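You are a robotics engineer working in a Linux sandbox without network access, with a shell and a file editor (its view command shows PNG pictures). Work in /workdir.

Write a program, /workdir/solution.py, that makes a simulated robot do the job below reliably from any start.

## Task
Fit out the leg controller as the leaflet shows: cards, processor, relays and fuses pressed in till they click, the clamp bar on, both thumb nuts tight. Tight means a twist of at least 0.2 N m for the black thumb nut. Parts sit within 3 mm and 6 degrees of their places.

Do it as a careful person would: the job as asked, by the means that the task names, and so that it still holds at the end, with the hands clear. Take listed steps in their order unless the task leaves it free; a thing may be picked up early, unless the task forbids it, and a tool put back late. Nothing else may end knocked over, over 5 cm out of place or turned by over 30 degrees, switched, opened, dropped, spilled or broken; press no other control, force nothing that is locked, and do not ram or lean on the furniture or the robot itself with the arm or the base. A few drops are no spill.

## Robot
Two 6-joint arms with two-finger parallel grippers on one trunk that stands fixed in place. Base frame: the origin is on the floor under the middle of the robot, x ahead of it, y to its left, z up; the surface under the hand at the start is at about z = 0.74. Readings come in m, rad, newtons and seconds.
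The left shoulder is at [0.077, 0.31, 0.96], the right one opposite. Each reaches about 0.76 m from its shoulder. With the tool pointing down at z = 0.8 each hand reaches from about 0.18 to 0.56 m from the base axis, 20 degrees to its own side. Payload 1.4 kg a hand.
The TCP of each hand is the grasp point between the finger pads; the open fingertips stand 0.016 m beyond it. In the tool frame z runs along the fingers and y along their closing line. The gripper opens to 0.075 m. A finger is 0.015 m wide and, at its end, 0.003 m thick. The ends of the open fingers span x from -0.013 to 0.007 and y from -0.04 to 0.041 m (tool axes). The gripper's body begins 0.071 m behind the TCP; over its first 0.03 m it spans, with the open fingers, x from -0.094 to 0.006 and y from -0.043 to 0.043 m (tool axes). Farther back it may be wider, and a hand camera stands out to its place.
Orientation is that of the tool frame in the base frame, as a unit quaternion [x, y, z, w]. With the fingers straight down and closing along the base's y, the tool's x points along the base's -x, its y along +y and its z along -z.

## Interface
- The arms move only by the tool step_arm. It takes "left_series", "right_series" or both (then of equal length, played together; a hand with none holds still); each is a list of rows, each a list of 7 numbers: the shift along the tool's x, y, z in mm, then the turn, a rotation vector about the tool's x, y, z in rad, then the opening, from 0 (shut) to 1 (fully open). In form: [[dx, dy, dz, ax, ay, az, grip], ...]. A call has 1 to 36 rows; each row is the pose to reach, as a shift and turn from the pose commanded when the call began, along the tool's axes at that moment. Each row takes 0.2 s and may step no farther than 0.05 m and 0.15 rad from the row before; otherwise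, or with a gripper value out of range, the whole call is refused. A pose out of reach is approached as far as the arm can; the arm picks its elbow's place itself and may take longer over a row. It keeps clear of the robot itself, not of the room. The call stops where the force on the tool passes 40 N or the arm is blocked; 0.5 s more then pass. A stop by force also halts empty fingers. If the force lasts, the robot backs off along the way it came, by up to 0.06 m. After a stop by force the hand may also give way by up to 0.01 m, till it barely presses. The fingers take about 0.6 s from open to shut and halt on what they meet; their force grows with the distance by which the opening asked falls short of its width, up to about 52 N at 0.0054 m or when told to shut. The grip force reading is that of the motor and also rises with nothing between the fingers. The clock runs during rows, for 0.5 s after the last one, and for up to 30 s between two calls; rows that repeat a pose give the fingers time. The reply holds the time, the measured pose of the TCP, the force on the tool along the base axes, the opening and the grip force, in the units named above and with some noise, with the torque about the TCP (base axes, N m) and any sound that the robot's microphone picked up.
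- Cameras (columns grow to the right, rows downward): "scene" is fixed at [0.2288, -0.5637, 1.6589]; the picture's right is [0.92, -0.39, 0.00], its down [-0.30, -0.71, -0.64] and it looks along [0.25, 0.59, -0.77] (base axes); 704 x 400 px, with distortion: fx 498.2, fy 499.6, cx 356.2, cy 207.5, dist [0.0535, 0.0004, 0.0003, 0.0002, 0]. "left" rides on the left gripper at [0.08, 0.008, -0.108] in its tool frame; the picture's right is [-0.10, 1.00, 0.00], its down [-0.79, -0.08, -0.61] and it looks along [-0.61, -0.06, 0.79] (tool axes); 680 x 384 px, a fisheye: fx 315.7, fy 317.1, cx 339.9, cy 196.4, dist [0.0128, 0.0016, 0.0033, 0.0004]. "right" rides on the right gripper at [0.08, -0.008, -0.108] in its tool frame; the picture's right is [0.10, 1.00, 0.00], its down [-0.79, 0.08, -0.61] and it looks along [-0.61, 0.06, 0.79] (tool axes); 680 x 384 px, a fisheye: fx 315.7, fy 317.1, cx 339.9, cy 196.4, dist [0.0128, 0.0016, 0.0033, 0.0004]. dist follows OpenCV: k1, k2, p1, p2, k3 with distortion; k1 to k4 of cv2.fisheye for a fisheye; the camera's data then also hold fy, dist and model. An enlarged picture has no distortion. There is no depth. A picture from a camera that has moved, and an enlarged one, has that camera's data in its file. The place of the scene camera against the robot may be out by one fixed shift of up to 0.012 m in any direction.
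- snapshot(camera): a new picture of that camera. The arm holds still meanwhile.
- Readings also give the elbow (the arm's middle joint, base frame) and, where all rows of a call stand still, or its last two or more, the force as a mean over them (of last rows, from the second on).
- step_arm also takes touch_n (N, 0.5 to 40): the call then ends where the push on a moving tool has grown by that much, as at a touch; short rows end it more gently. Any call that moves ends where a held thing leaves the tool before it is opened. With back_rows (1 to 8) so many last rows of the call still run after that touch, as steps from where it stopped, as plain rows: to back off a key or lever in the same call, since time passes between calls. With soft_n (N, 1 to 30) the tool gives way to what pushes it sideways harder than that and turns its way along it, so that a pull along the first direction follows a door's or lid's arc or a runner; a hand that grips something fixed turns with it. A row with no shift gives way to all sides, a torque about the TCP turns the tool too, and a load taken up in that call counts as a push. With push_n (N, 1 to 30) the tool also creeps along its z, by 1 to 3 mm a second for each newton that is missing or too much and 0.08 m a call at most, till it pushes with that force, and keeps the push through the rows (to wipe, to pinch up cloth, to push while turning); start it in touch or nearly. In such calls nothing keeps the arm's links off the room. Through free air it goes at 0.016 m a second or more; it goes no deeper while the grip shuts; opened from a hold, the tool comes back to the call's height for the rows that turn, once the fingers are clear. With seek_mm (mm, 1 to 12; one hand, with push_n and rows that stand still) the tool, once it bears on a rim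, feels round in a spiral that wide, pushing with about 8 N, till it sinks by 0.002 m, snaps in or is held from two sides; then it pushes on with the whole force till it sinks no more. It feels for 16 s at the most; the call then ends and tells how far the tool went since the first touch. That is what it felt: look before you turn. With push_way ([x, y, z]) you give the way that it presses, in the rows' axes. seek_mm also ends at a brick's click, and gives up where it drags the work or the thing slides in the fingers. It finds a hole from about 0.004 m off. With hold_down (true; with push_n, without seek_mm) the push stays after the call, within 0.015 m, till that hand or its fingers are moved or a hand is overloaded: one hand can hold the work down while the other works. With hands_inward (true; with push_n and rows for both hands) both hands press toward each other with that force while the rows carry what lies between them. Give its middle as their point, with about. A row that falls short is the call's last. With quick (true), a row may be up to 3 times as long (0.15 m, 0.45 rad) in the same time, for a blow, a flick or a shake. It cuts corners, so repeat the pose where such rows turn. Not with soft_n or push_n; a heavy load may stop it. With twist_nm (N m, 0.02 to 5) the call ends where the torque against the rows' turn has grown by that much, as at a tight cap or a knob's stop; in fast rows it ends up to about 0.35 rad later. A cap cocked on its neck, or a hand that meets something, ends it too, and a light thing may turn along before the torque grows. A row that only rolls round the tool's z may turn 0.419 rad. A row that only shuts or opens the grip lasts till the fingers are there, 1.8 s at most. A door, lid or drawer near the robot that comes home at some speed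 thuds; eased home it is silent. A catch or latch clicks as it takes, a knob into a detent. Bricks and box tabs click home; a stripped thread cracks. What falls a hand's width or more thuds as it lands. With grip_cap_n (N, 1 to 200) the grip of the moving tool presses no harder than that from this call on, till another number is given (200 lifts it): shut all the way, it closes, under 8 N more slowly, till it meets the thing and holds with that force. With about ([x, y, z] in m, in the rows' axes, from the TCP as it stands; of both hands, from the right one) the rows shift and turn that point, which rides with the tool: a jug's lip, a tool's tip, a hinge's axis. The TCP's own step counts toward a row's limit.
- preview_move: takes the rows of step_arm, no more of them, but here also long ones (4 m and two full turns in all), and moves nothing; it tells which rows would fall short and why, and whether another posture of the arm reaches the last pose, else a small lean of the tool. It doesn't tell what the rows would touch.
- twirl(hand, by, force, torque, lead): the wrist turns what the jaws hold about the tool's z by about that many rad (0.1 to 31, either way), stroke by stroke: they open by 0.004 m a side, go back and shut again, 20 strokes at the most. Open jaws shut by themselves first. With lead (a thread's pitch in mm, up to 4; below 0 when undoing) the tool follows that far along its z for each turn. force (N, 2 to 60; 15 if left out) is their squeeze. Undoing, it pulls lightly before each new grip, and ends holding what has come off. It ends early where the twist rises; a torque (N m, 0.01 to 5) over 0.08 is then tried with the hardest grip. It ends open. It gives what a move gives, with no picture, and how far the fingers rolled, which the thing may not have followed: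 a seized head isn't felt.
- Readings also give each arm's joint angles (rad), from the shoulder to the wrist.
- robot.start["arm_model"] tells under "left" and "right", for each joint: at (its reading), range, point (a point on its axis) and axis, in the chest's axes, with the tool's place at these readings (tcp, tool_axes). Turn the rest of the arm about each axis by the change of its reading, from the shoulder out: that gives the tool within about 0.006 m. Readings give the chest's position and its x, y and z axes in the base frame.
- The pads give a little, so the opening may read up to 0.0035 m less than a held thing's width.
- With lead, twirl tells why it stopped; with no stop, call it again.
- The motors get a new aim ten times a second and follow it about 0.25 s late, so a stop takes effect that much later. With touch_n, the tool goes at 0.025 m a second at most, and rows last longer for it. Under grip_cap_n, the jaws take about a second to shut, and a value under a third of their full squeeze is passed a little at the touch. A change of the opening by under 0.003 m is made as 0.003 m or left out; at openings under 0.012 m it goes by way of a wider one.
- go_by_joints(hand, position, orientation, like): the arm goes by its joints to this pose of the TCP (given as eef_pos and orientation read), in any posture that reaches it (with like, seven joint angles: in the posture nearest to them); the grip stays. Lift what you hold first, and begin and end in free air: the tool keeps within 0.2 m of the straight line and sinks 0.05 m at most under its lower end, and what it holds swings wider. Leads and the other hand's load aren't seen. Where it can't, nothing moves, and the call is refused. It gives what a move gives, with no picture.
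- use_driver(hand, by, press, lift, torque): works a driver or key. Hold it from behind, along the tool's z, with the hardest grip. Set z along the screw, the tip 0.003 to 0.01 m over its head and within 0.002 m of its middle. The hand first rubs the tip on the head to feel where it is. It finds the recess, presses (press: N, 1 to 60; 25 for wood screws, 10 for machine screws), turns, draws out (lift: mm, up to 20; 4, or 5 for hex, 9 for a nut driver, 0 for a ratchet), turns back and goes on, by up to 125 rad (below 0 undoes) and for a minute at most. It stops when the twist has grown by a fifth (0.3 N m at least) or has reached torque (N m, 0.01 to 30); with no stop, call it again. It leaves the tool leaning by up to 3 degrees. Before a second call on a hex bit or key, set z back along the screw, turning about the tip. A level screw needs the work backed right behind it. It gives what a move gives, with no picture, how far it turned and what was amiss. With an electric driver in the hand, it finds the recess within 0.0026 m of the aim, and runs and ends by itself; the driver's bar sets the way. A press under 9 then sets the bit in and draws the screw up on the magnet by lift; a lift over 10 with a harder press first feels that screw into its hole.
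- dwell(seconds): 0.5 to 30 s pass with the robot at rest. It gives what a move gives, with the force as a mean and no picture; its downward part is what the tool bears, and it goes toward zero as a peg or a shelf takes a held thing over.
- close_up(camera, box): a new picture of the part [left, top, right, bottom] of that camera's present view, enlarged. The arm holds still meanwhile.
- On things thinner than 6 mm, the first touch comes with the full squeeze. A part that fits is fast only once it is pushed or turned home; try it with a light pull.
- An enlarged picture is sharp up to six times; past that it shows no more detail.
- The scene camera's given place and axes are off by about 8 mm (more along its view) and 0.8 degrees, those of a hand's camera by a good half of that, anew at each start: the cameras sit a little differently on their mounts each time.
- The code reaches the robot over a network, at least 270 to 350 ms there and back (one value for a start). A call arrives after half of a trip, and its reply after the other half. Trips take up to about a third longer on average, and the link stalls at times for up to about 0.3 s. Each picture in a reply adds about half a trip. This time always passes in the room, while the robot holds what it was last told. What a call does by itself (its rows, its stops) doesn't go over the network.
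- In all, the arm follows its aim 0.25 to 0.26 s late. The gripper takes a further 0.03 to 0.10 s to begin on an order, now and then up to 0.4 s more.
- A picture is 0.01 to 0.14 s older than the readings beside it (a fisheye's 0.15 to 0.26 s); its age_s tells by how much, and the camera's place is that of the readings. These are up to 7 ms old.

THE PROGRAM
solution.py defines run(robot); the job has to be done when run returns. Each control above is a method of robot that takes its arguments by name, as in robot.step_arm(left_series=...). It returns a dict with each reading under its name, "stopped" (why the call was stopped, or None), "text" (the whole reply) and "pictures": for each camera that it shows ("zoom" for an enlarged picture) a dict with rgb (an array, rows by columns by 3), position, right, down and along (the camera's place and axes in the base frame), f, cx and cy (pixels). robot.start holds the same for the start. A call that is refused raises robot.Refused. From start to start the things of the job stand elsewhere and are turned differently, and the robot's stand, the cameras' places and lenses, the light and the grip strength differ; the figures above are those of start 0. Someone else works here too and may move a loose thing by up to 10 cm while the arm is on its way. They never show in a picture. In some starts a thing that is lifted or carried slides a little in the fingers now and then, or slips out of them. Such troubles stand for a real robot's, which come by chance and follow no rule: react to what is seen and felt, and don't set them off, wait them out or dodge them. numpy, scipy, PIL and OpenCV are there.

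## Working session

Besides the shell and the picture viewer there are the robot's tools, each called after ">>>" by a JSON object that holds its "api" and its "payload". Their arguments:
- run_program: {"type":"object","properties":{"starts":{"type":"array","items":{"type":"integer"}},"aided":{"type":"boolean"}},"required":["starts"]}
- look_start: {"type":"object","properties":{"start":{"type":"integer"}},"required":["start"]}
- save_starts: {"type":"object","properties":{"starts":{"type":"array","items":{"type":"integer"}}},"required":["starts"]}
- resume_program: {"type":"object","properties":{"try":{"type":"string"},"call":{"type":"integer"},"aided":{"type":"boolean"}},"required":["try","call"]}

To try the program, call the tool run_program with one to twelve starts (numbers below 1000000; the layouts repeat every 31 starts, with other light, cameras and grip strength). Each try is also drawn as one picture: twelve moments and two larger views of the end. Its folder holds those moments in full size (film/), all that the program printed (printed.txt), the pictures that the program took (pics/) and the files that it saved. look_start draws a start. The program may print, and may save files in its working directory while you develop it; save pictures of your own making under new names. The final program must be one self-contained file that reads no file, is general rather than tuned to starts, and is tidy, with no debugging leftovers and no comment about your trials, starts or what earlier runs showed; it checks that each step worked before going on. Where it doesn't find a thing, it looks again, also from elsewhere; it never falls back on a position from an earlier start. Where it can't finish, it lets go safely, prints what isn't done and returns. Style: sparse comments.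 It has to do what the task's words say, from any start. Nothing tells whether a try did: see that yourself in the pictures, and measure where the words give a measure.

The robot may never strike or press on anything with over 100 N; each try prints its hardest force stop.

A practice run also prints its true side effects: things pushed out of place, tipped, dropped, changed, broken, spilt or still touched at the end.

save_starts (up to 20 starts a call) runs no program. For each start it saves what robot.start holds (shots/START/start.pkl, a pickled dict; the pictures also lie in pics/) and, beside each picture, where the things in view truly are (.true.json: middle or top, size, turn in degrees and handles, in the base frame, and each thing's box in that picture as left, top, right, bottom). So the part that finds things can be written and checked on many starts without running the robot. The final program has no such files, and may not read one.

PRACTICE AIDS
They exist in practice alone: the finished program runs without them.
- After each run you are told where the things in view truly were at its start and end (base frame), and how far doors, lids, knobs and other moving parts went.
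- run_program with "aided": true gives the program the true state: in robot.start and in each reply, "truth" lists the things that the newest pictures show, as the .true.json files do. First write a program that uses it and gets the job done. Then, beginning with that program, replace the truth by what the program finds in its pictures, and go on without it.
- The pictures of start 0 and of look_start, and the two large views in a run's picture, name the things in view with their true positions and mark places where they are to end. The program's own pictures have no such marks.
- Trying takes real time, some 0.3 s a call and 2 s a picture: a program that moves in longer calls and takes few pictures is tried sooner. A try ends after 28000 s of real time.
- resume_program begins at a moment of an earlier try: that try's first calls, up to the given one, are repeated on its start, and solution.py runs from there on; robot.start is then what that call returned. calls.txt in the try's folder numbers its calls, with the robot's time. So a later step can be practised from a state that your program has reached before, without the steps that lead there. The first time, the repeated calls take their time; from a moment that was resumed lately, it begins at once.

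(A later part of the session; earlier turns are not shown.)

```bash
cd /workdir; cat src/27_kinds.py src/30_vision.py src/35_search.py
```

```text
class Kind:
    """A sort of part: its looks, its seats on the chassis, and the pairs of faces that it can be held by.

    A pair of faces is (axis, the box between them as three ranges, what it costs to use it).
    `travel` is how far the part sinks from where it first touches its seat;
    `fussiness` is the cost per mm of holding it off its middle meanwhile.
    """

    def __init__(self, name, model, colours, seats, travel, faces, turns=1, flips=False, fussiness=0.1):
        self.name, self.model, self.colours, self.travel, self.faces = name, model, colours, travel, faces
        self.seats = [pose(None, seat) for seat in seats]
        self.symmetries = np.array([pose(rot(EZ * 2 * math.pi * k / turns)) for k in range(turns)])
        if flips:
            over = turned(np.eye(4), EX * math.pi, model.centre)
            self.symmetries = np.vstack([self.symmetries, self.symmetries @ over])
        self.round, self.fussiness = turns > 4, fussiness
        self.body = (model.low[0] + model.high[0]) / 2

    def nearest(self, T, like):
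        """Of the poses that look the same as T, the one that is turned most like another."""
        if self.round:
            return pose(frame(T[:3, 2], like[:3, 1]), T[:3, 3])
        return min(T @ self.symmetries, key=lambda S: angle(S[:3, :3], like[:3, :3]))

    def turn(self, A, B):
        return angle(self.nearest(A, B)[:3, :3], B[:3, :3])

    def tumbled(self, T):
        """The other ways that the body can lie in the same place."""
        out = []
        for R in Rotation.create_group('O').as_matrix():
            S = T @ pose(R, self.body - R @ self.body)
            if all(self.turn(S, other) > 0.5 for other in out):
                out.append(S)
        return out

    def laid_flat(self, T):
        up = T[:3, np.abs(T[2, :3]).argmax()]
        return turned(T, np.cross(up, EZ) * np.sign(up[2]), apply(T, self.body))


CARDS = Kind('motor card', CARD, ['purple', 'gold'], CARD_SEATS, 7.55,
             [(0, [(-1.2, 9), (-15, 15), (13, 36)], 0), (1, [(-0.8, 0.8), (-22, 22), (0, 38)], 0.3),
              (1, [(1, 9), (-15.1, 15.1), (13, 36)], 0.2), (2, [(-0.8, 0.8), (-2, 19), (-7.5, 38)], 4)])
PROCESSORS = Kind('processor', PROCESSOR, ['red', 'black'], [PROCESSOR_SEAT], 7.0,
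                  [(0, [(-9, 9), (-9, 17), (4, 16)], 0), (1, [(-9, 9), (-9, 17), (4, 16)], 0),
                   (0, [(-14, 14), (-27, 27), (2.5, 4)], 0.4), (1, [(-14, 14), (-27, 27), (2.5, 4)], 0.8)])
RELAYS = Kind('relay', RELAY, ['blue'], RELAY_SEATS, 10.0,
              [(0, [(-11, 11), (-14, 14), (0, 25)], 0), (1, [(-11, 11), (-14, 14), (0, 25)], 0),
               (2, [(-6.5, 6.5), (-11, 11), (-10, 25)], 4)], turns=2)
FUSE_KINDS = [Kind(colour + ' fuse', FUSES[colour], [colour], [seat], 10.8,
                   [(0, [(-4.3, 4.3), (-14.4, 14.4), (0, 21)], 0), (1, [(-4.2, 4.2), (-14.4, 14.4), (0, 21)], 0),
                    (2, [(-0.4, 0.4), (-12, 12), (-10.8, 21)], 4)], turns=2)
              for colour, seat in zip(FUSE_COLOURS, FUSE_SEATS)][::-1]
BARS = Kind('clamp bar', BAR, ['orange'], [(0, 42, POST_TOP)], STUD_TOP - POST_TOP,
            [(1, [(-90, 90), (-10, 10), (0, 8)], 0), (2, [(-90, 90), (-10, 10), (0, 8)], 1)], turns=2, flips=True,
            fussiness=0)
NUTS = Kind('thumb nut', NUT, ['dark', 'gold'], [(*post, POST_TOP + BAR_HEIGHT) for post in POSTS],
            STUD_TOP - POST_TOP - BAR_HEIGHT,
            [(1, [(-0.5, 0.5), (-12.7, 12.7), (5, 15)], 0), (2, [(-6, 6), (-6, 6), (0, 15)], 1)], turns=24)
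HOLDERS = ([(CARDS, CARD_BOARD, (x, -58.1, 20.1)) for x in (-84, -28, 28, 84)] +
           [(PROCESSORS, FUSE_BOARD, (-72, 25, 19.3))] + [(RELAYS, FUSE_BOARD, (x, 24.9, 22)) for x in (5, 77)] +
           [(kind, FUSE_BOARD, (x, -62.1, 23.2)) for kind in FUSE_KINDS for x in (-84, -28, 28, 84)])
KINDS = [CARDS, PROCESSORS, RELAYS, *FUSE_KINDS, BARS, NUTS]
# ---------------------------------------------------------------- pictures and pose fitting

def step(x, a, b):
    return np.clip((x - a) / (b - a), 0, 1)


def colour_table():
    """How well each of 32^3 white-balanced colours suits each material."""
    g = np.arange(32, dtype=np.float32) * 8 + 4
    rgb = np.stack(np.meshgrid(g, g, g, indexing='ij'), -1).reshape(1, -1, 3)
    h, s, v = cv2.cvtColor(rgb, cv2.COLOR_RGB2HSV)[0].T

    def hue(lo, hi, fade=8):
        return step(np.abs((h - (lo + hi) / 2 + 180) % 360 - 180), (hi - lo) / 2 + fade, (hi - lo) / 2)

    lit = step(v, 14, 30)
    dull = np.maximum(step(s, 0.5, 0.35), step(v, 45, 25))
    fits = dict(
        purple=hue(247, 305) * step(s, 0.18, 0.3) * lit,
        red=hue(340, 367, 6) * step(s, 0.35, 0.5) * lit,
        orange=hue(15, 30, 5) * step(s + 0.2 * step(h, 28, 21), 0.58, 0.72) * lit,
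        yellow=hue(42, 60, 5) * step(s, 0.55, 0.7) * step(v, 40, 70),
        green=hue(105, 142) * step(s, 0.4, 0.55) * step(v, 25, 45),
        blue=hue(210, 234) * step(s, 0.38, 0.52) * lit,
        gold=hue(28, 60) * step(s, 0.3, 0.5) * lit,
        metal=step(s, 0.6, 0.4),
        black=step(v, 115, 75) * dull,
        white=step(s, 0.35, 0.2) * step(v, 50, 100),
        cream=step(s, 0.4, 0.25) * step(v, 50, 100),
        pcb=hue(115, 170, 12) * step(s, 0.15, 0.35),
        mat=hue(95, 180, 20) * step(s, 0.05, 0.12) * step(s, 0.55, 0.4),
        grey=np.maximum(hue(185, 250, 20), step(s, 0.15, 0.05)) * step(s, 0.5, 0.36) * step(v, 30, 60),
        slot=step(v, 170, 100),
        brass=hue(25, 110, 15) * step(s, 0.3, 0.5),
        finger=step(v, 130, 90) * dull,
        dark=step(v, 120, 80) * dull)
    return np.array([fits[m] for m in MATERIALS] + [np.ones_like(v)], np.float32)


COLOURS = colour_table()
DISTINCT = np.isin(np.arange(NOTHING + 1), [MAT[m] for m in (
    'purple', 'red', 'orange', 'yellow', 'green', 'blue', 'black', 'pcb', 'mat', 'finger')])


def colour_index(rgb):
    q = np.clip(rgb, 0, 255).astype(np.int32) >> 3
    return q[..., 0] << 10 | q[..., 1] << 5 | q[..., 2]


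class View:
    """An undistorted picture with its camera's pose T; `screens` are things that ride with it."""

    def __init__(self, picture, T, gain=(1, 1, 1), screens=()):
        self.rgb = picture['rgb']
        self.balance(gain)
        self.f, self.c = picture['f'], np.array([picture['cx'], picture['cy']])
        self.size = np.array(picture['rgb'].shape[1::-1])
        self.T, self.screens = T, list(screens)

    def balance(self, gain):
        self.gain, self.levels, self.masks = np.float32(gain), [self.rgb], {}

    def level(self, k):
        while len(self.levels) <= k:
            self.levels.append(cv2.pyrDown(self.levels[-1]))
        return self.levels[k]

    def project(self, pts):
        v = (pts - self.T[:3, 3]) @ self.T[:3, :3]
        depth = np.maximum(v[..., 2], 1.0)
        return v[..., :2] / depth[..., None] * self.f + self.c, depth

    def rays(self, uv):
        xy = (uv - self.c) / self.f
        return xy @ self.T[:3, :2].T + self.T[:3, 2]

    def inside(self, uv, margin=0):
        return ((uv >= margin) & (uv <= self.size - 1 - margin)).all(-1)

    def sample(self, uv, k=0):
        m = (uv / 2 ** k).astype(np.float32)
        return cv2.remap(self.level(k), m[..., 0], m[..., 1], cv2.INTER_LINEAR,
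                         borderMode=cv2.BORDER_REPLICATE) * self.gain

    def mask(self, material, uv, k=0):
        """How well the picture suits a material at these places; dark also means darker than the surroundings."""
        rgb = self.sample(uv, k)
        fits = COLOURS[MAT[material]][colour_index(rgb)]
        if material == 'dark':
            if material not in self.masks:
                width = int(32 * self.f / 8 / max(self.T[2, 3] - TABLE, 130)) | 1
                disc = cv2.getStructuringElement(cv2.MORPH_ELLIPSE, (width + 2, width + 2))
                self.masks[material] = cv2.morphologyEx(self.level(3).max(2), cv2.MORPH_CLOSE, disc, borderValue=255)
            m = np.float32(uv / 8)
            around_it = cv2.remap(self.masks[material], m[..., 0], m[..., 1], cv2.INTER_LINEAR,
                                  borderMode=cv2.BORDER_REPLICATE)
            fits = fits * step((rgb / self.gain).max(-1) / (around_it + 1.0), 0.78, 0.6)
        return fits

    def level_for(self, point, size):
        return int(np.clip(math.log2(max(size * self.f / norm(point - self.T[:3, 3]), 1)), 0, 3))

    def cast(self, things, uv):
        near = [(m, self.T @ T) for m, T in self.screens]
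        return cast_all(list(things) + near, self.T[:3, 3], self.rays(uv))


class Outline:
    """Points on the visible edges of a posed model, with the material on either side."""

    def __init__(self, view, model, T, others=(), count=300, side=1.2):
        self.view = view
        facing = model.normals @ ((view.T[:3, 3] - T[:3, 3]) @ T[:3, :3]) > model.cores
        e = model.edges
        fa, fb = facing[e[:, 2]], facing[e[:, 3]]
        uv, depth = view.project(apply(T, model.verts))
        a, b = uv[e[:, 0]], uv[e[:, 1]]
        length = np.linalg.norm(b - a, axis=1)
        shown = ((fa != fb) | (fa & fb & model.sharp)) & (length > 0.5) & (model.weight[model.owner] > 0)
        shown &= (np.minimum(depth[e[:, 0]], depth[e[:, 1]]) > 15)
        shown &= (np.maximum(a, b) > 0).all(1) & (np.minimum(a, b) < view.size).all(1)
        ends = np.cumsum(np.where(shown, np.minimum(length, view.size.max()), 0))
        at = np.arange(0.5, ends[-1], max(3.0, ends[-1] / (2 * count)))
        k = np.searchsorted(ends, at)
        t = 0.04 + 0.92 * (ends[k] - at) / np.minimum(length[k], view.size.max())
        pts = model.verts[e[k, 0]] * t[:, None] + model.verts[e[k, 1]] * (1 - t[:, None])
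        p, z = view.project(apply(T, pts))
        keep = view.inside(p, 4)
        k, t, pts, p, z = k[keep], t[keep], pts[keep], p[keep], z[keep]
        own = model.owner[k]
        normal = ((b - a) / (length[:, None] + 1e-9))[k, ::-1] * [1, -1]
        middle = view.project(apply(T, (model.low + model.high) / 2))[0]
        normal *= np.where(((p - middle[own]) * normal).sum(1) < 0, -1, 1)[:, None]
        rim = model.soft[own] * view.f / z
        p = p + normal * rim[:, None]
        n = len(p)
        beside = np.vstack([p - side * normal, p + (side + 0.45 * rim[:, None]) * normal])
        d, material, thing, solid = view.cast([(model, T)] + list(others), beside)
        slack = 0.5 + 2 * model.soft[own] + 4 * side * z / view.f
        crease = (fa & fb)[k]
        keep = (thing[:n] == 0) & (solid[:n] == own) & (d[n:] > z - slack)
        keep &= ~crease | ((thing[n:] == 0) & (solid[n:] == own))
        same = material[:n] == material[n:]
        keep &= ~(same & ~crease & (d[n:] < z + slack))
        self.edge, self.t, self.pts, self.normal, self.rim = k[keep], t[keep], pts[keep], normal[keep], rim[keep]
        self.inner, self.outer = material[:n][keep], material[n:][keep]
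        self.weight = (model.weight[own] * np.where(same, 0.35, 1.0))[keep]

    def place(self, T):
        uv, depth = self.view.project(apply(T, self.pts))
        return uv + self.normal * self.rim[:, None], depth

    def search(self, T, k, reach):
        """Find the strongest fitting edges across each point, at pyramid level k."""
        uv = self.place(T)[0]
        s = np.arange(-reach - 3, reach + 4) * 2.0 ** k
        line = uv[:, None] + self.normal[:, None] * s[None, :, None]
        across = self.normal[:, None, ::-1] * [1, -1] * 2.0 ** k
        c = sum(self.view.sample(line + across * a, k) for a in (-1.2, 0, 1.2)) / 3
        index = colour_index(c)
        inner = COLOURS[self.inner[:, None], index]
        outer = np.where(((self.outer == NOTHING) & DISTINCT[self.inner])[:, None], 1 - 0.9 * inner,
                         COLOURS[self.outer[:, None], index])
        d = c[:, 2:] - c[:, :-2]
        grey = d.mean(2, keepdims=True)
        g = np.sqrt(grey[..., 0] ** 2 + 2 * ((d - grey) ** 2).mean(2))
        dark = (self.outer == MAT['slot']) * 1.0 - (self.inner == MAT['slot'])
        mid, before, after = g[:, 2:-2], g[:, 1:-3], g[:, 3:-1]
        contrast = mid / (4 + 0.06 * c[:, 3:-3].mean(2))
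        score = contrast ** 2 / (1 + contrast ** 2) * (mid >= before) * (mid > after)
        score *= dark[:, None] * grey[:, 2:-2, 0] <= 0
        score *= 0.03 + 0.97 * np.maximum(inner[:, 1:-5], inner[:, :-6] * 0.7)
        score *= 0.25 + 0.75 * np.maximum(outer[:, 5:-1], outer[:, 6:] * 0.7)
        shift = s[3:-3] + 2.0 ** k * 0.5 * (after - before) / np.maximum(2 * mid - before - after, 1e-6)
        top = np.argsort(-score * (1 + 0.02 * np.log1p(contrast)), axis=1)[:, :3]
        rows = np.arange(len(uv))[:, None]
        self.score = score[rows, top]
        self.found = (uv * self.normal).sum(1)[:, None] + np.where(self.score > 0, shift[rows, top], 0)

    def match(self, T, sigma):
        """Each point's distance (px) to its likeliest edge, and how well that edge supports it."""
        uv, depth = self.place(T)
        r = self.found - (uv * self.normal).sum(1)[:, None]
        support = self.score * np.exp(-0.5 * (r / sigma) ** 2)
        best = support.argmax(1)
        rows = np.arange(len(r))
        return r[rows, best], support[rows, best], uv, depth

    def gradient(self, uv, depth):
        """Pixels along each normal per mm that the point moves."""
        view = self.view
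        g = np.c_[self.normal, -((uv - view.c) / view.f * self.normal).sum(1)]
        return g @ view.T[:3, :3].T * (view.f / depth)[:, None]


class Fit:
    """A fitted pose; `info` is the information on a turn about `centre` and a shift."""

    def __init__(self, T, centre, views, quality=0.0, seen=0.0, info=np.zeros((6, 6))):
        self.T, self.centre, self.views, self.quality, self.seen, self.info = T, centre, views, quality, seen, info


def stiffness(turn, shift):
    return np.diag(1 / np.r_[np.broadcast_to(turn, 3) * DEG, np.broadcast_to(shift, 3)] ** 2)


def fit_pose(model, T, views, others=(), error=3.0, held=stiffness(15, 15), count=250, finest=0, play=0.001):
    """Align a model with the edges in the views, from a pose that is off by up to `error` mm.

    The information matrix `held` draws it to that first pose. Each view may itself be off by about `play` mm.
    """
    start, views = T, [copy.copy(v) for v in views]
    scales = [v.f / v.project(apply(T, model.centre))[1] for v in views]
    strayed = np.zeros(2 * len(views))
    prior = np.eye(6 + len(strayed)) / play ** 2
    prior[:6, :6] = held
    while True:
        last = error * max(scales) <= 4.5 * 2 ** finest
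        outlines = []
        for i, (view, s) in enumerate(zip(views, scales)):
            k = int(np.clip(round(math.log2(max(error * s, 1) / 5)), finest, 4))
            o = Outline(view, model, T, others, count if last else count * 2 // 3, 1.2 * 2 ** (0.7 * k))
            if len(o.pts) >= 4:
                reach = int(np.clip(error * s / 2 ** k + 1, 3, 16))
                o.search(T, k, reach)
                outlines.append((o, k, reach, np.r_[:6, 6 + 2 * i, 7 + 2 * i]))
        if not outlines:
            return Fit(T, apply(T, model.centre), views)
        for width in (0.6, 0.45, 0.3, 0.2, 0.2):
            centre = apply(T, model.centre)
            H, g = np.zeros(prior.shape), np.zeros(len(prior))
            for o, k, reach, i in outlines:
                r, support, uv, depth = o.match(T, max(0.8, width * reach) * 2 ** k)
                push = o.gradient(uv, depth)
                J = np.c_[np.cross(apply(T, o.pts) - centre, push), push, -push @ o.view.T[:3, :2]]
                w = support * o.weight * min(1.0, 60 / len(r)) / (0.5 * 2 ** k) ** 2
                H[np.ix_(i, i)] += J.T @ (J * w[:, None])
                g[i] += J.T @ (r * w)
            away = np.r_[rotvec(start[:3, :3] @ T[:3, :3].T), apply(start, model.centre) - centre, -strayed]
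            d = np.linalg.solve(H + prior, g + prior @ away)
            T = shifted(turned(T, d[:3], centre), d[3:6])
            strayed += d[6:]
            for view, shift in zip(views, d[6:].reshape(-1, 2)):
                view.T = shifted(view.T, view.T[:3, :2] @ shift)
        if last:
            break
        error *= 0.5
    good = sum((o.match(T, 1.2 * 2 ** k)[1] * o.weight).sum() for o, k, _, _ in outlines)
    seen = sum(o.weight.sum() for o, _, _, _ in outlines)
    info = H[:6, :6] - H[:6, 6:] @ np.linalg.solve((H + prior)[6:, 6:], H[6:, :6])
    return Fit(T, apply(T, model.centre), views, good / seen, seen, info)


def best_fit(model, starts, views, others=(), error=3.0, count=250, **options):
    """Try each starting pose coarsely, then finish the most promising ones."""
    rough = [fit_pose(model, T, views, others, error, count=count // 2, finest=1, **options) for T in starts]
    rough.sort(key=lambda fit: -fit.quality)
    kept = []
    for fit in rough:
        if len(kept) < 3 and fit.quality > 0.75 * rough[0].quality and all(
                norm(fit.centre - k.centre) > 1 or angle(fit.T[:3, :3], k.T[:3, :3]) > 2 * DEG for k in kept):
            kept.append(fit)
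    fine = [fit_pose(model, fit.T, fit.views, others, 1 + error / 8, count=count, **options)
            for fit in kept or rough[:1]]
    return max(fine, key=lambda fit: fit.quality)


def around(T, view, step):
    """The pose T and its neighbours a step to each side, as the view has them."""
    steps = [np.zeros(3)] + [s * step * view.T[:3, k] for k in range(3) for s in (-1, 1)]
    return [shifted(T, d) for d in steps]
# ---------------------------------------------------------------- recognising a part

GRID, CELL, STAND_OFF = 36, 2.1, 260.0
_templates = {}


def templates(model, colours):
    """The model's colour masks, and rings round them, as seen from all sides."""
    if model not in _templates:
        g = (np.arange(GRID) - (GRID - 1) / 2) * model.radius / 32 * CELL / STAND_OFF
        rays = np.c_[np.tile(g, GRID), np.repeat(g, GRID), np.ones(GRID * GRID)]
        frames, masks, rings, middles = [], [], [], []
        for i in range(260):
            z, a = 1 - (2 * i + 1) / 260, i * 2.399963
            R = frame([math.sqrt(1 - z * z) * math.cos(a), math.sqrt(1 - z * z) * math.sin(a), z],
                      np.array([0.31, 0.95, 0.02]))
            solid = model.cast(model.centre - STAND_OFF * R[:, 2], rays @ R.T)[1]
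            seen = np.where(solid < 0, NOTHING, model.material[solid]).reshape(GRID, GRID)
            layers = [np.float32(seen == MAT[c]) for c in colours]
            whole = cv2.dilate(np.float32(seen != NOTHING), np.ones((7, 7), np.uint8))
            frames.append(R)
            masks.append([cv2.GaussianBlur(m, (3, 3), 0.6).ravel() for m in layers])
            rings.append(cv2.GaussianBlur(whole - layers[0], (3, 3), 0.6).ravel())
            middles.append(layers[0].sum())
        _templates[model] = np.array(frames), np.array(masks), np.array(rings), np.array(middles)
    return _templates[model]


def guesses(model, colours, view, point, others=(), reach=6.0, keep=10):
    """Rough poses near `point` whose coloured areas best match the picture."""
    frames, masks, rings, areas = templates(model, colours)
    cell = model.radius / 32 * CELL
    eye = view.T[:3, 3]
    R = frame(point - eye, view.T[:3, 1])
    size = int(GRID * 1.42 + 2 * reach / cell) + 2
    g = (np.arange(2 * size) - (2 * size - 1) / 2) * cell / 2
    spots = point + g[None, :, None] * R[:, 0] + g[:, None, None] * R[:, 1]
    uv = view.project(spots)[0]
    level = view.level_for(point, cell / 2)
    open_ = view.inside(uv)
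    layers = [cv2.resize(view.mask(c, uv, level) * open_, (size, size), interpolation=cv2.INTER_AREA) for c in colours]
    depth = view.cast(others, uv[::2, ::2].reshape(-1, 2))[0].reshape(size, size)
    hidden = (depth < view.project(point)[1] - 4) | ~open_[::2, ::2]
    stack = np.dstack(layers + [np.maximum(layers[0], np.float32(1 - 0.7 * hidden))])
    steps = np.arange(-round(reach / 3), round(reach / 3) + 1) * 3.0
    placings = [(a, x, y) for a in np.arange(24) * 15 * DEG for x in steps for y in steps
                if math.hypot(x, y) <= reach + 1]
    patches = []
    for a, x, y in placings:
        A = np.array([[math.cos(a), -math.sin(a)], [math.sin(a), math.cos(a)]])
        at = (size - 1) / 2 + np.array([x, y]) / cell - A @ np.full(2, (GRID - 1) / 2)
        patches.append(cv2.warpAffine(stack, np.c_[A, at], (GRID, GRID),
                                      flags=cv2.INTER_LINEAR | cv2.WARP_INVERSE_MAP))
    patches = np.ascontiguousarray(np.array(patches).reshape(len(placings), GRID * GRID, -1).transpose(2, 1, 0))
    hit = masks[:, 0] @ patches[0]
    total = masks[:, 0] @ patches[-1] + rings @ patches[0] + 0.05 * areas.max()
    for k in range(1, len(colours)):
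        hit += 0.5 * masks[:, k] @ patches[k]
        total += 0.5 * masks[:, k] @ patches[-1]
    score = hit / total
    out = []
    for flat in np.argsort(-score, axis=None)[:1500]:
        i, j = divmod(flat, len(placings))
        a, x, y = placings[j]
        centre = point + x * R[:, 0] + y * R[:, 1]
        Q = R @ rot(EZ * a) @ frames[i].T
        if all(angle(Q, T[:3, :3]) > 28 * DEG or norm(apply(T, model.centre) - centre) > 10 for T in out):
            out.append(pose(Q, centre - Q @ model.centre))
            if len(out) == keep:
                break
    return out


def overlap(model, T, colour, view, others=()):
    """How well the model's coloured area covers that colour in the picture, and that area in mm^2."""
    centre = apply(T, model.centre)
    uv, depth = view.project(centre)
    half = (model.radius + 2) * view.f / depth
    g = np.linspace(-half, half, 40)
    spots = uv + np.stack(np.meshgrid(g, g), -1)
    fits = view.mask(colour, spots)
    _, material, thing, _ = view.cast([(model, T)] + list(others), spots.reshape(-1, 2))
    material, thing, open_ = material.reshape(40, 40), thing.reshape(40, 40), view.inside(spots)
    mine = (thing == 0) & (material == MAT[colour]) & open_
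    ring = cv2.dilate(np.uint8(thing == 0), np.ones((7, 7), np.uint8)) > 0
    ring &= open_ & ~mine & ((thing <= 0) | (material != MAT[colour]))
    area = mine.sum() * (2 * (model.radius + 2) / 39) ** 2
    return float(fits[mine].sum() / (mine.sum() + fits[ring].sum() + 1)), area


class Ground:
    """A view laid out on a level plane."""

    def __init__(self, view, low, high, height, pitch):
        self.view, self.low, self.height, self.pitch = view, np.array(low, float), height, pitch
        axes = [np.arange(a, b, pitch) for a, b in zip(low, high)]
        spots = np.stack(np.meshgrid(*axes, [height], indexing='ij'), -1)[:, :, 0]
        self.uv, depth = view.project(spots)
        self.level = view.level_for(np.append(view.T[:2, 3], TABLE), pitch)
        self.open = np.float32(view.inside(self.uv) & (depth < 650))
        for model, T in view.screens:
            self.open *= 1 - self.cover(model, view.T @ T, 3)

    def point(self, index):
        return np.append(self.low + self.pitch * np.array(index), self.height)

    def cover(self, model, T, margin, materials=None):
        """Where the model's solids, or those of certain materials, stand before the plane."""
        eye, out = self.view.T[:3, 3], np.zeros(self.open.shape, np.uint8)
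        for solid in model.solids:
            if materials is None or MATERIALS[solid.material] in materials:
                rays = apply(T, solid.verts) - eye
                rays[:, 2] = np.minimum(rays[:, 2], -0.1 * np.linalg.norm(rays, axis=1))
                at = (eye + rays * (self.height - eye[2]) / rays[:, 2:])[:, :2] - self.low
                cv2.fillConvexPoly(out, cv2.convexHull(np.int32(at[:, ::-1] / self.pitch * 8)), 1, shift=3)
        return cv2.dilate(out, np.ones((3, 3), np.uint8), iterations=max(1, round(margin / self.pitch)))

    def mask(self, colour):
        return self.view.mask(colour, self.uv, self.level) * self.open


def flat_guesses(model, colour, grounds, base, keep):
    """Rough poses of a large thing that lies flat at the height `base`, by where its colour shows."""
    pitch = grounds[0].pitch
    evidence = np.float32(sum(g.mask(colour) - 0.35 * g.open for g in grounds) / (sum(g.open for g in grounds) + 0.1))
    half = int(model.radius / pitch) + 5
    g = np.arange(-half, half + 1) * pitch
    spots = np.stack(np.meshgrid(g, g, [0.0], indexing='ij'), -1).reshape(-1, 3)
    solid = model.cast(EZ * 5000, (spots - EZ * 5000) / 5000)[1].reshape(len(g), -1)
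    own = (solid >= 0) & (model.material[solid] == MAT[colour])
    shape = np.float32(2 * own - cv2.dilate(np.uint8(solid >= 0), np.ones((7, 7), np.uint8)))
    found = []
    for a in range(0, 360, 6):
        turn = cv2.getRotationMatrix2D((half, half), a, 1)
        score = cv2.filter2D(evidence, -1, cv2.warpAffine(shape, turn, shape.shape), borderType=cv2.BORDER_CONSTANT)
        at = np.unravel_index(score.argmax(), score.shape)
        found.append((score[at] / own.sum(), pose(rot(EZ * a * DEG), np.append(grounds[0].point(at)[:2], base))))
    out = []
    for score, T in sorted(found, key=lambda f: -f[0]):
        if score > 0.12 and all(angle(T[:3, :3], S[:3, :3]) > 20 * DEG for S in out):
            out.append(T)
    return out[:keep]
```

```bash
cd /workdir; cat src/40_arm.py src/45_space.py
```

```text
# ---------------------------------------------------------------- the arms

HANDS = ('left', 'right')
SIDE = {'left': 1, 'right': -1}
DOWN = np.diag([-1.0, 1.0, -1.0])
FULL_GAP = 75.0
BASE_PLAY = 0.15 * DEG
JOINT_STIFFNESS = np.array([80, 80, 80, 10, 10, 10]) * 1000.0    # N mm / rad


class Trouble(Exception):
    """A step did not work as meant."""


class Lost(Trouble):
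    """A part is no longer at `point`."""

    def __init__(self, text, point):
        super().__init__(text)
        self.point = point


def camera_pose(picture):
    u, _, v = np.linalg.svd(np.column_stack([picture['right'], picture['down'], picture['along']]))
    return pose(u @ v, np.array(picture['position']) * 1000)


def tool_pose(reply, hand):
    return pose(Rotation.from_quat(reply[hand + '_orientation']).as_matrix(),
                np.array(reply[hand + '_eef_pos']) * 1000)


class Estimate:
    """A Kalman filter over both arms' errors and the places of the things that lie flat on the table.

    Per arm: joint offsets, a shift of the whole arm, a shift of the tool, and the joints' passing play.
    """
    OFFSET, SHIFT, TOOL, PLAY = slice(0, 6), slice(6, 9), slice(9, 12), slice(12, 18)
    PLAY_SD = np.array([0.1, 0.15, 0.25, 0.25, 0.15, 0.12]) * DEG
    MARKS = (CHASSIS, CARD_BOARD, FUSE_BOARD)

    def __init__(self):
        arm = np.r_[np.array([1, 1.2, 1.2, 3, 2, 4]) * DEG, 10, 10, 5, 1, 0.5, 1, self.PLAY_SD]
        self.x = np.zeros(45)
        self.P = np.diag(np.r_[arm, arm, np.ones(9)] ** 2)
        self.found = {}

    @staticmethod
    def of_arm(hand):
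        return 18 * HANDS.index(hand) + np.arange(18)

    def of_mark(self, model):
        return 36 + 3 * self.MARKS.index(model) + np.arange(3)

    def place(self, model):
        turn, x, y = self.x[self.of_mark(model)]
        return pose(rot(EZ * turn), [x, y, TABLE])

    def add(self, model, T):
        i = self.of_mark(model)
        self.x[i] = yaw_of(T), T[0, 3], T[1, 3]
        self.fix(model)
        self.P[i, i] = (10 * DEG) ** 2, 40 ** 2, 40 ** 2
        self.found[model] = True

    def loosen(self, model, shift, turn):
        i = self.of_mark(model)
        self.P[i, i] += np.array([turn * DEG, shift, shift]) ** 2

    def fix(self, model):
        i = self.of_mark(model)
        self.P[i], self.P[:, i] = 0, 0

    def moved(self, hand, change):
        """The joints' play is partly new after a move."""
        i = self.of_arm(hand)[self.PLAY]
        keep = np.exp(-(np.abs(change) + 0.002) / 0.03)
        self.x[i] *= keep
        self.P[i] *= keep[:, None]
        self.P[:, i] *= keep
        self.P[i, i] += self.PLAY_SD ** 2 * (1 - keep ** 2)

    def jacobian(self, model, hand, q, at):
        """How a mark seems to turn about `at` and to shift, for each error, as that hand's camera sees it."""
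        T, points, axes = fk(hand, q)
        J = np.zeros((6, len(self.x)))
        arm, (turn, x, y) = self.of_arm(hand), self.of_mark(model)
        J[:, arm[self.OFFSET]] = J[:, arm[self.PLAY]] = -np.vstack([axes.T, np.cross(axes, at - points).T])
        J[3:, arm[self.SHIFT]], J[3:, arm[self.TOOL]] = -np.eye(3), -T[:3, :3]
        J[2, turn], J[3:, turn] = 1, np.cross(EZ, at - self.place(model)[:3, 3])
        J[3, x] = J[4, y] = 1
        return J

    def update(self, J, error, noise):
        S = J @ self.P @ J.T + noise
        K = self.P @ J.T @ np.linalg.inv(S)
        self.x += K @ error
        self.P -= K @ S @ K.T
        self.P = (self.P + self.P.T) / 2


class Arm:
    def __init__(self, robot, hand, estimate):
        self.robot, self.hand, self.estimate = robot, hand, estimate
        self.reading = self.aim = tool_pose(robot.start, hand)
        self.q = ik(hand, self.reading)[0]
        self.slack = 0.0
        self.mount = self.given_mount = inv(self.reading) @ camera_pose(robot.start['pictures'][hand])
        self.take(robot.start)
        self.opening = FULL_GAP
        self.heard = ''
        self.gain = np.ones(3)
        self.settled = False
        self.part = None

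    def take(self, reply):
        self.gap = reply[self.hand + '_finger_gap'] * 1000
        self.force = np.array(reply.get(self.hand + '_mean force', reply[self.hand + '_contact_force']))
        self.note(tool_pose(reply, self.hand))

    def note(self, reading):
        q = ik(self.hand, reading)[0]
        self.slack = float(np.clip(self.slack - (q[0] - self.q[0]), -BASE_PLAY, BASE_PLAY))
        self.reading, self.q = reading, q

    def joint_error(self):
        x = self.estimate.x[self.estimate.of_arm(self.hand)]
        return x[Estimate.OFFSET] + x[Estimate.PLAY] + [self.slack, 0, 0, 0, 0, 0]

    def pose_at(self, q):
        """Where the tool truly is at these joint readings."""
        x = self.estimate.x[self.estimate.of_arm(self.hand)]
        T = fk(self.hand, q + self.joint_error())[0]
        return shifted(T, x[Estimate.SHIFT] + T[:3, :3] @ x[Estimate.TOOL])

    @property
    def pose(self):
        return self.pose_at(self.q)

    def joints(self, poses):
        """The joint readings that put the tool truly at these poses, and their margins."""
        x = self.estimate.x[self.estimate.of_arm(self.hand)]
        R, p = poses[:, :3, :3], poses[:, :3, 3]
        q, margin = ik_many(self.hand, R, p - x[Estimate.SHIFT] - R @ x[Estimate.TOOL], self.joint_error())
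        return q, margin

    def joints_at(self, T):
        q, margin = self.joints(T[None])
        return q[0], float(margin[0])

    def command(self, T):
        return fk(self.hand, self.joints_at(T)[0])[0]

    def rows(self, aims):
        back = inv(self.aim)
        grip = float(np.clip(self.opening / FULL_GAP, 0, 1))
        return [[*map(float, np.r_[(back @ T)[:3, 3], rotvec((back @ T)[:3, :3])]), grip] for T in aims]

    def play(self, aims, **options):
        """Run through commanded poses, in as many calls as it takes."""
        for i in range(0, len(aims), 36):
            before, some = self.q, aims[i:i + 36]
            reply = self.robot.step_arm(**{self.hand + '_series': self.rows(some)}, **options)
            self.take(reply)
            self.heard += str(reply.get('heard') or '')
            self.aim = self.reading if reply['stopped'] else some[-1]
            self.estimate.moved(self.hand, self.q - before)
            if reply['stopped']:
                raise Trouble(f"the {self.hand} arm was stopped: {reply['stopped']}")

    def straight(self, goal, pace, start=None):
        start = self.aim if start is None else start
        n = int(max(norm(goal[:3, 3] - start[:3, 3]) / pace, angle(goal[:3, :3], start[:3, :3]) / min(0.12, pace / 60)))
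        return [between(start, goal, (i + 1) / (n + 1)) for i in range(n + 1)]

    def line(self, T, pace=25.0, hold=0, **options):
        """Move straight to the true pose T, `pace` mm a row."""
        goal = self.command(T)
        self.play(self.straight(goal, pace) + [goal] * hold, **options)

    def settle(self, T, within=0.7, tries=3):
        """Make up for sag and friction till the tool rests at T."""
        for _ in range(tries):
            miss = T[:3, 3] - self.pose[:3, 3]
            if norm(miss) < within or norm(self.aim[:3, 3] + miss - self.reading[:3, 3]) > 12:
                break
            goal = shifted(self.aim, miss)
            self.play(self.straight(goal, 0.8) + [goal])

    def pressing(self, T, force, at):
        """The command with which the tool, held at T, pushes on the point `at` with that force."""
        q = self.joints_at(T)[0]
        torques = jacobian(self.hand, q).T @ np.r_[force, np.cross(at - T[:3, 3], force)]
        return fk(self.hand, q + torques / JOINT_STIFFNESS)[0]

    def sweep(self, goals, hold=0):
        """Move joint by joint through the given joint readings, slowing down at the end."""
        way = [ik(self.hand, self.aim)[0]]
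        for goal in goals:
            way += list(np.linspace(way[-1], goal, int(np.abs(goal - way[-1]).max() / 0.008) + 2)[1:])
        poses = [fk(self.hand, q)[0] for q in way[::-1]]
        aims, pace = [poses[0]], 0.12
        for T in poses[1:-1]:
            if max(norm(T[:3, 3] - aims[-1][:3, 3]) / 34, angle(T[:3, :3], aims[-1][:3, :3]) / 0.115) > pace:
                aims.append(T)
                pace = min(1.0, pace * 1.8)
        self.play(aims[::-1] + aims[:1] * hold)

    def grip(self, opening, **options):
        self.opening = min(opening, FULL_GAP)
        self.play([self.aim], **options)

    def screens(self):
        return [(gripper_model(round(self.gap * 2) / 2), inv(self.mount))]

    def look(self, point=None, radius=None):
        """An enlarged picture of what lies within `radius` of a point, or of all that the camera can give."""
        uv, half = np.array([340.0, 194.0]), 190
        if point is not None:
            v = apply(inv(self.pose @ self.mount), point)
            uv += 316 * math.atan2(math.hypot(v[0], v[1]), v[2]) * unit(v[:2])
            half = int(np.clip(316 * math.atan2(radius, norm(v)), 57, 190))
        u, v = np.clip(uv, half, [680 - half, 384 - half])
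        picture = self.robot.close_up(camera=self.hand, box=[int(c) for c in (u - half, v - half, u + half, v + half)])
        picture = picture['pictures']['zoom']
        self.given = camera_pose(picture)
        self.note(self.given @ inv(self.given_mount))
        view = View(picture, self.pose @ self.mount, self.gain, self.screens())
        view.arm, view.q = self, self.q
        return view

    def calibrate(self):
        """Find where the camera truly sits by looking at the open fingers."""
        self.opening = FULL_GAP
        self.play([self.aim] * 6)
        reading = self.reading
        view = self.look()
        self.given_mount = inv(reading) @ self.given
        self.note(reading)
        view.T, view.screens = self.mount, []
        fit = fit_pose(gripper_model(round(self.gap, 1)), np.eye(4), [view], error=14, held=stiffness(0.5, 6), count=500)
        if fit.quality > 0.5:
            self.mount = inv(fit.T) @ self.mount
        return fit.quality > 0.5

    def correct(self, model, fit, view, pull=None):
        """Take a fit of a mark into the estimate; `pull` is the information that drew the fit to its known place."""
        known = self.estimate.place(model)
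        centre = apply(known, model.centre)
        J = self.estimate.jacobian(model, self.hand, view.q + self.joint_error(), centre)
        noise = np.linalg.inv(fit.info + stiffness(30, 300))
        off = np.r_[rotvec(fit.T[:3, :3] @ known[:3, :3].T), fit.centre - centre]
        if pull is not None:
            off += noise @ pull @ off
        floor = stiffness(0.03, 0.05) if model is CHASSIS else stiffness(0.3, 0.4)
        self.estimate.update(J, off, noise + np.linalg.inv(floor))
        view.T = self.pose_at(view.q) @ self.mount

    def locate(self, model, view, others=()):
        """Correct the estimate, and the view's pose, by a mark as the view shows it."""
        known = self.estimate.place(model)
        centre = apply(known, model.centre)
        J = self.estimate.jacobian(model, self.hand, view.q + self.joint_error(), centre)
        doubt = J @ self.estimate.P @ J.T
        error = 3 * math.sqrt(np.trace(doubt[3:, 3:]) / 2 + np.trace(doubt[:3, :3]) * 50 ** 2)
        held = np.linalg.inv(doubt * 4)
        fit = fit_pose(model, known, [view], others, np.clip(error, 2.5, 16), held=held, count=500)
        if fit.quality > 0.4 and fit.seen > 50:
            self.correct(model, fit, view, held)
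        return fit
# ---------------------------------------------------------------- room to move

def hand_points():
    """Points on the fingers' ends and on the rest of the hand; the last column is the finger (-1, 1) or 0."""
    zs, swept, thick = np.array(FINGER[::-1]).T
    ends, rest = [], []
    for z in (16, 13, 10, 6, 2, -3, -9, -15, -22, -30, -38, -46, -56):
        edge, out = np.interp(z, zs, swept), np.interp(z, zs, thick)
        across = np.linspace(edge, FINGER_EDGE, int((FINGER_EDGE - edge) / (4 if z > 0 else 8 if z > -25 else 14)) + 2)
        (ends if z > -25 else rest).extend((x, s * y, z, s) for x in across for y in (0, out) for s in (-1, 1))
    rest += [(x, y, z, 0) for x in np.linspace(-94, 6, 8) for y in np.linspace(-48, 48, 8) for z in (-66, -80)
             if z == -66 or x in (-94, 6) or abs(y) == 48]
    rest += [(-44 + 32 * math.cos(a), 32 * math.sin(a), z, 0) for a in np.arange(8) * math.pi / 4
             for z in range(-95, -215, -22)]
    rest += [(x, y, z, 0) for x in (64, 80, 98) for y in (-22, 0, 22) for z in (-92, -112, -132)]
    rest += [(x, y, -130, 0) for x in (0, 16, 32, 48) for y in (-14, 14)]
    return np.array(ends), np.array(rest)


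FINGER_POINTS, BODY_POINTS = hand_points()
HAND_POINTS = np.vstack([FINGER_POINTS[::3], BODY_POINTS])
TIP_POINTS = FINGER_POINTS[FINGER_POINTS[:, 2] == TIP_Z]


def hand_at(poses, gaps, points):
    sideways = np.reshape(gaps, (-1, 1, 1)) / 2 * points[None, :, 3:] * poses[:, None, :3, 1]
    return spread(poses, points[:, :3]) + sideways


def swept_edge(z):
    return np.minimum(0.92 * z - 20.2, 1.85 * z + 13.5)


def hand_distance(pts, gap, spare=0.0):
    """How far points in the tool's frame are from the fingers, which may open by `spare` a side, and from the rest."""
    x, y, z = pts[..., 0], np.abs(pts[..., 1]), pts[..., 2]
    most = functools.partial(functools.reduce, np.maximum)
    out = y - gap / 2
    thick = np.minimum(np.maximum(5.55 - 0.183 * z, 3.5 - 0.41 * z), 22.8)
    finger = most([z - TIP_Z, x - FINGER_EDGE, 0.73 * (swept_edge(z) - x), pad_relief(z) - out,
                   0.95 * (out - thick - spare), -56 - z])
    palm = most([np.abs(x + 44) - 50, y - np.maximum(48, gap / 2 + 23), np.abs(z + 67) - 13])
    wrist = most([np.hypot(x + 44, y) - 32, np.abs(z + 150) - 70])
    camera = most([np.abs(x - 80) - 18, y - 22, np.abs(z + 113) - 21])
    stalk = most([np.abs(x - 21) - 41, y - 14, np.abs(z + 130) - 16])
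    return finger, functools.reduce(np.minimum, [palm, wrist, camera, stalk])


def hands_apart(A, gap_a, B, gaps_b, spare=4.0):
    """The play between a hand at A and each of the hands at B; their bodies count as larger than they are."""
    gaps_b = np.broadcast_to(gaps_b, len(B))
    play = np.full(len(B), -1.0)
    i = np.arange(len(B))
    to_a = np.float32(inv(A) @ B)
    for points, margin in ((BODY_POINTS[::5], 7), (FINGER_POINTS, 0), (BODY_POINTS, 7)):
        found = np.full(len(i), np.inf)
        for poses, gap, other in ((to_a[i], gaps_b[i], gap_a), (np.linalg.inv(to_a[i]), gap_a, gaps_b[i, None])):
            outer = np.abs(points[:, 1]) > 0
            wide = np.float32(points + np.outer(outer * points[:, 3] * spare, [0, 1, 0, 0]))
            finger, body = hand_distance(hand_at(poses, np.float32(gap), wide), np.float32(other), spare)
            found = np.minimum(found, np.minimum(finger - margin / 2, body - 7).min(1, initial=np.inf))
        play[i] = np.where(play[i] < 0, found, np.minimum(play[i], found))
        i = i[found > 0]
    return play


def arm_links(hand, q):
    joints = fk(hand, q)[1]
    return np.vstack([np.linspace(joints[2], joints[3], 6), np.linspace(joints[3], joints[4], 3)])


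class Heights:
    """For every spot of the table, the top of whatever lies within each of several distances."""
    CORNER, SIZE = np.array([150, -780]), np.array([750, 1560])
    RADII = np.array([0, 1, 2, 3, 5, 8, 14])

    def __init__(self, things):
        top = np.full(self.SIZE, TABLE, np.float32)
        for model, T in things:
            wire = apply(T, model.wire(1.0))
            (x0, y0), (x1, y1) = np.floor(wire[:, :2].min(0)), np.ceil(wire[:, :2].max(0))
            spots = np.stack(np.meshgrid(np.arange(x0, x1), np.arange(y0, y1), [TABLE]), -1).reshape(-1, 3)
            eye = np.array([(x0 + x1) / 2, (y0 + y1) / 2, TABLE + 20000])
            depth = model.cast(apply(inv(T), eye), (spots - eye) @ T[:3, :3] / 20000)[0]
            spots[:, 2] = np.maximum(eye[2] - depth, TABLE)
            pts = np.vstack([wire, spots])
            np.maximum.at(top.reshape(-1), self.cells(pts), np.float32(pts[:, 2]))
        self.tops = [top.reshape(-1)]
        for r in range(1, self.RADII[-1] + 1):
            top = cv2.dilate(top, cv2.getStructuringElement(cv2.MORPH_CROSS if r % 2 else cv2.MORPH_RECT, (3, 3)))
            if r in self.RADII:
                self.tops.append(top.reshape(-1))

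    def cells(self, pts):
        ij = np.clip((pts[..., :2] - self.CORNER + 0.5).astype(np.int32), 0, self.SIZE - 1)
        return ij[..., 0] * self.SIZE[1] + ij[..., 1]

    def above(self, pts, within=0):
        """How high each point is over all that lies within that distance of it."""
        return pts[..., 2] - self.tops[int(np.searchsorted(self.RADII, within))][self.cells(pts)]

    def sideways(self, pts):
        """For each set of points, how far it could shift sideways without touching; -1 if it touches already."""
        cells, z = self.cells(pts), pts[..., 2]
        free = sum((top[cells] < z).all(-1) for top in self.tops[:5])
        return np.r_[-1, self.RADII][free]

    def room(self, poses, gaps):
        """The sideways play of the fingers at each tool pose; -1 where they would touch."""
        gaps = np.broadcast_to(gaps, len(poses))
        play = np.full(len(poses), -1)
        i = np.flatnonzero(self.above(hand_at(poses, gaps, TIP_POINTS)).min(1) > 0.4)
        play[i] = self.sideways(hand_at(poses[i], gaps[i], FINGER_POINTS))
        return play

    def crowding(self, poses, gaps):
        """What it costs that the rest of the hand comes near things at each tool pose; inf where it is too near."""
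        pts = hand_at(poses, gaps, BODY_POINTS)
        near, far = BODY_POINTS[:, 2] > -60, BODY_POINTS[:, 2] < -85
        free = np.minimum((self.above(pts, 8) + 8 * near - 6 * far).min(1), self.above(pts[:, far], 14).min(1))
        return np.where(free > 8, 2 * np.maximum(1 - (free - 8) / 20, 0) ** 2, np.inf)

    def in_sight(self, eyes, target):
        steps = np.linspace(14, 110, 17)[:, None]
        return (self.above(target + unit(eyes - target)[:, None] * steps) > 0).all(1)


def vantage(arm, heights, target, distance, seen_from=(), raised=17 * DEG):
    """Joint readings from which the hand's camera sees the target well, and not as the earlier views did."""
    grid = np.array([(0.0, 0.0)] + [(t * DEG, a * 22.5 * DEG) for t in (14, 27, 40, 52) for a in range(16)])
    tilt, azimuth = grid.T
    back = np.c_[np.sin(tilt) * np.cos(azimuth), np.sin(tilt) * np.sin(azimuth), np.cos(tilt)]
    aside = frame([0, -math.sin(raised), math.cos(raised)], EY).T
    rolls = np.array([rot(EZ * a * 15 * DEG) @ aside for a in range(24)])
    R = (np.array([frame(-b, np.array([0.31, 0.95, 0])) for b in back])[:, None] @ rolls).reshape(-1, 3, 3)
    back, tilt = np.repeat(back, 24, axis=0), np.repeat(tilt, 24)
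    for far in distance * np.array([1, 1.3, 1.7, 2.2]):
        eyes = target + far * back
        poses = poses_of(R, eyes) @ inv(arm.mount)
        q, margin = arm.joints(poses)
        i = np.flatnonzero((margin > 0.08) & (poses[:, 0, 3] > 230) & (poses[:, 2, 2] < -0.3))
        i = i[heights.above(hand_at(poses[i], FULL_GAP, HAND_POINTS), 14).min(1) > 25]
        if len(i):
            cost = 0.25 * np.abs(q[i] - arm.q).sum(1) + 2 * tilt[i] ** 2 + 0.2 * np.abs(q[i, 4:]).sum(1)
            cost += 3 * ~heights.in_sight(eyes[i], target) + 3 * np.maximum(0.25 - margin[i], 0)
            for eye in seen_from:
                cost += 6 * np.maximum(0.65 - np.arccos(np.clip(back[i] @ unit(eye - target), -1, 1)), 0)
            return q[i[cost.argmin()]], cost.min() + 4 * (far / distance - 1)
    return None, np.inf
```

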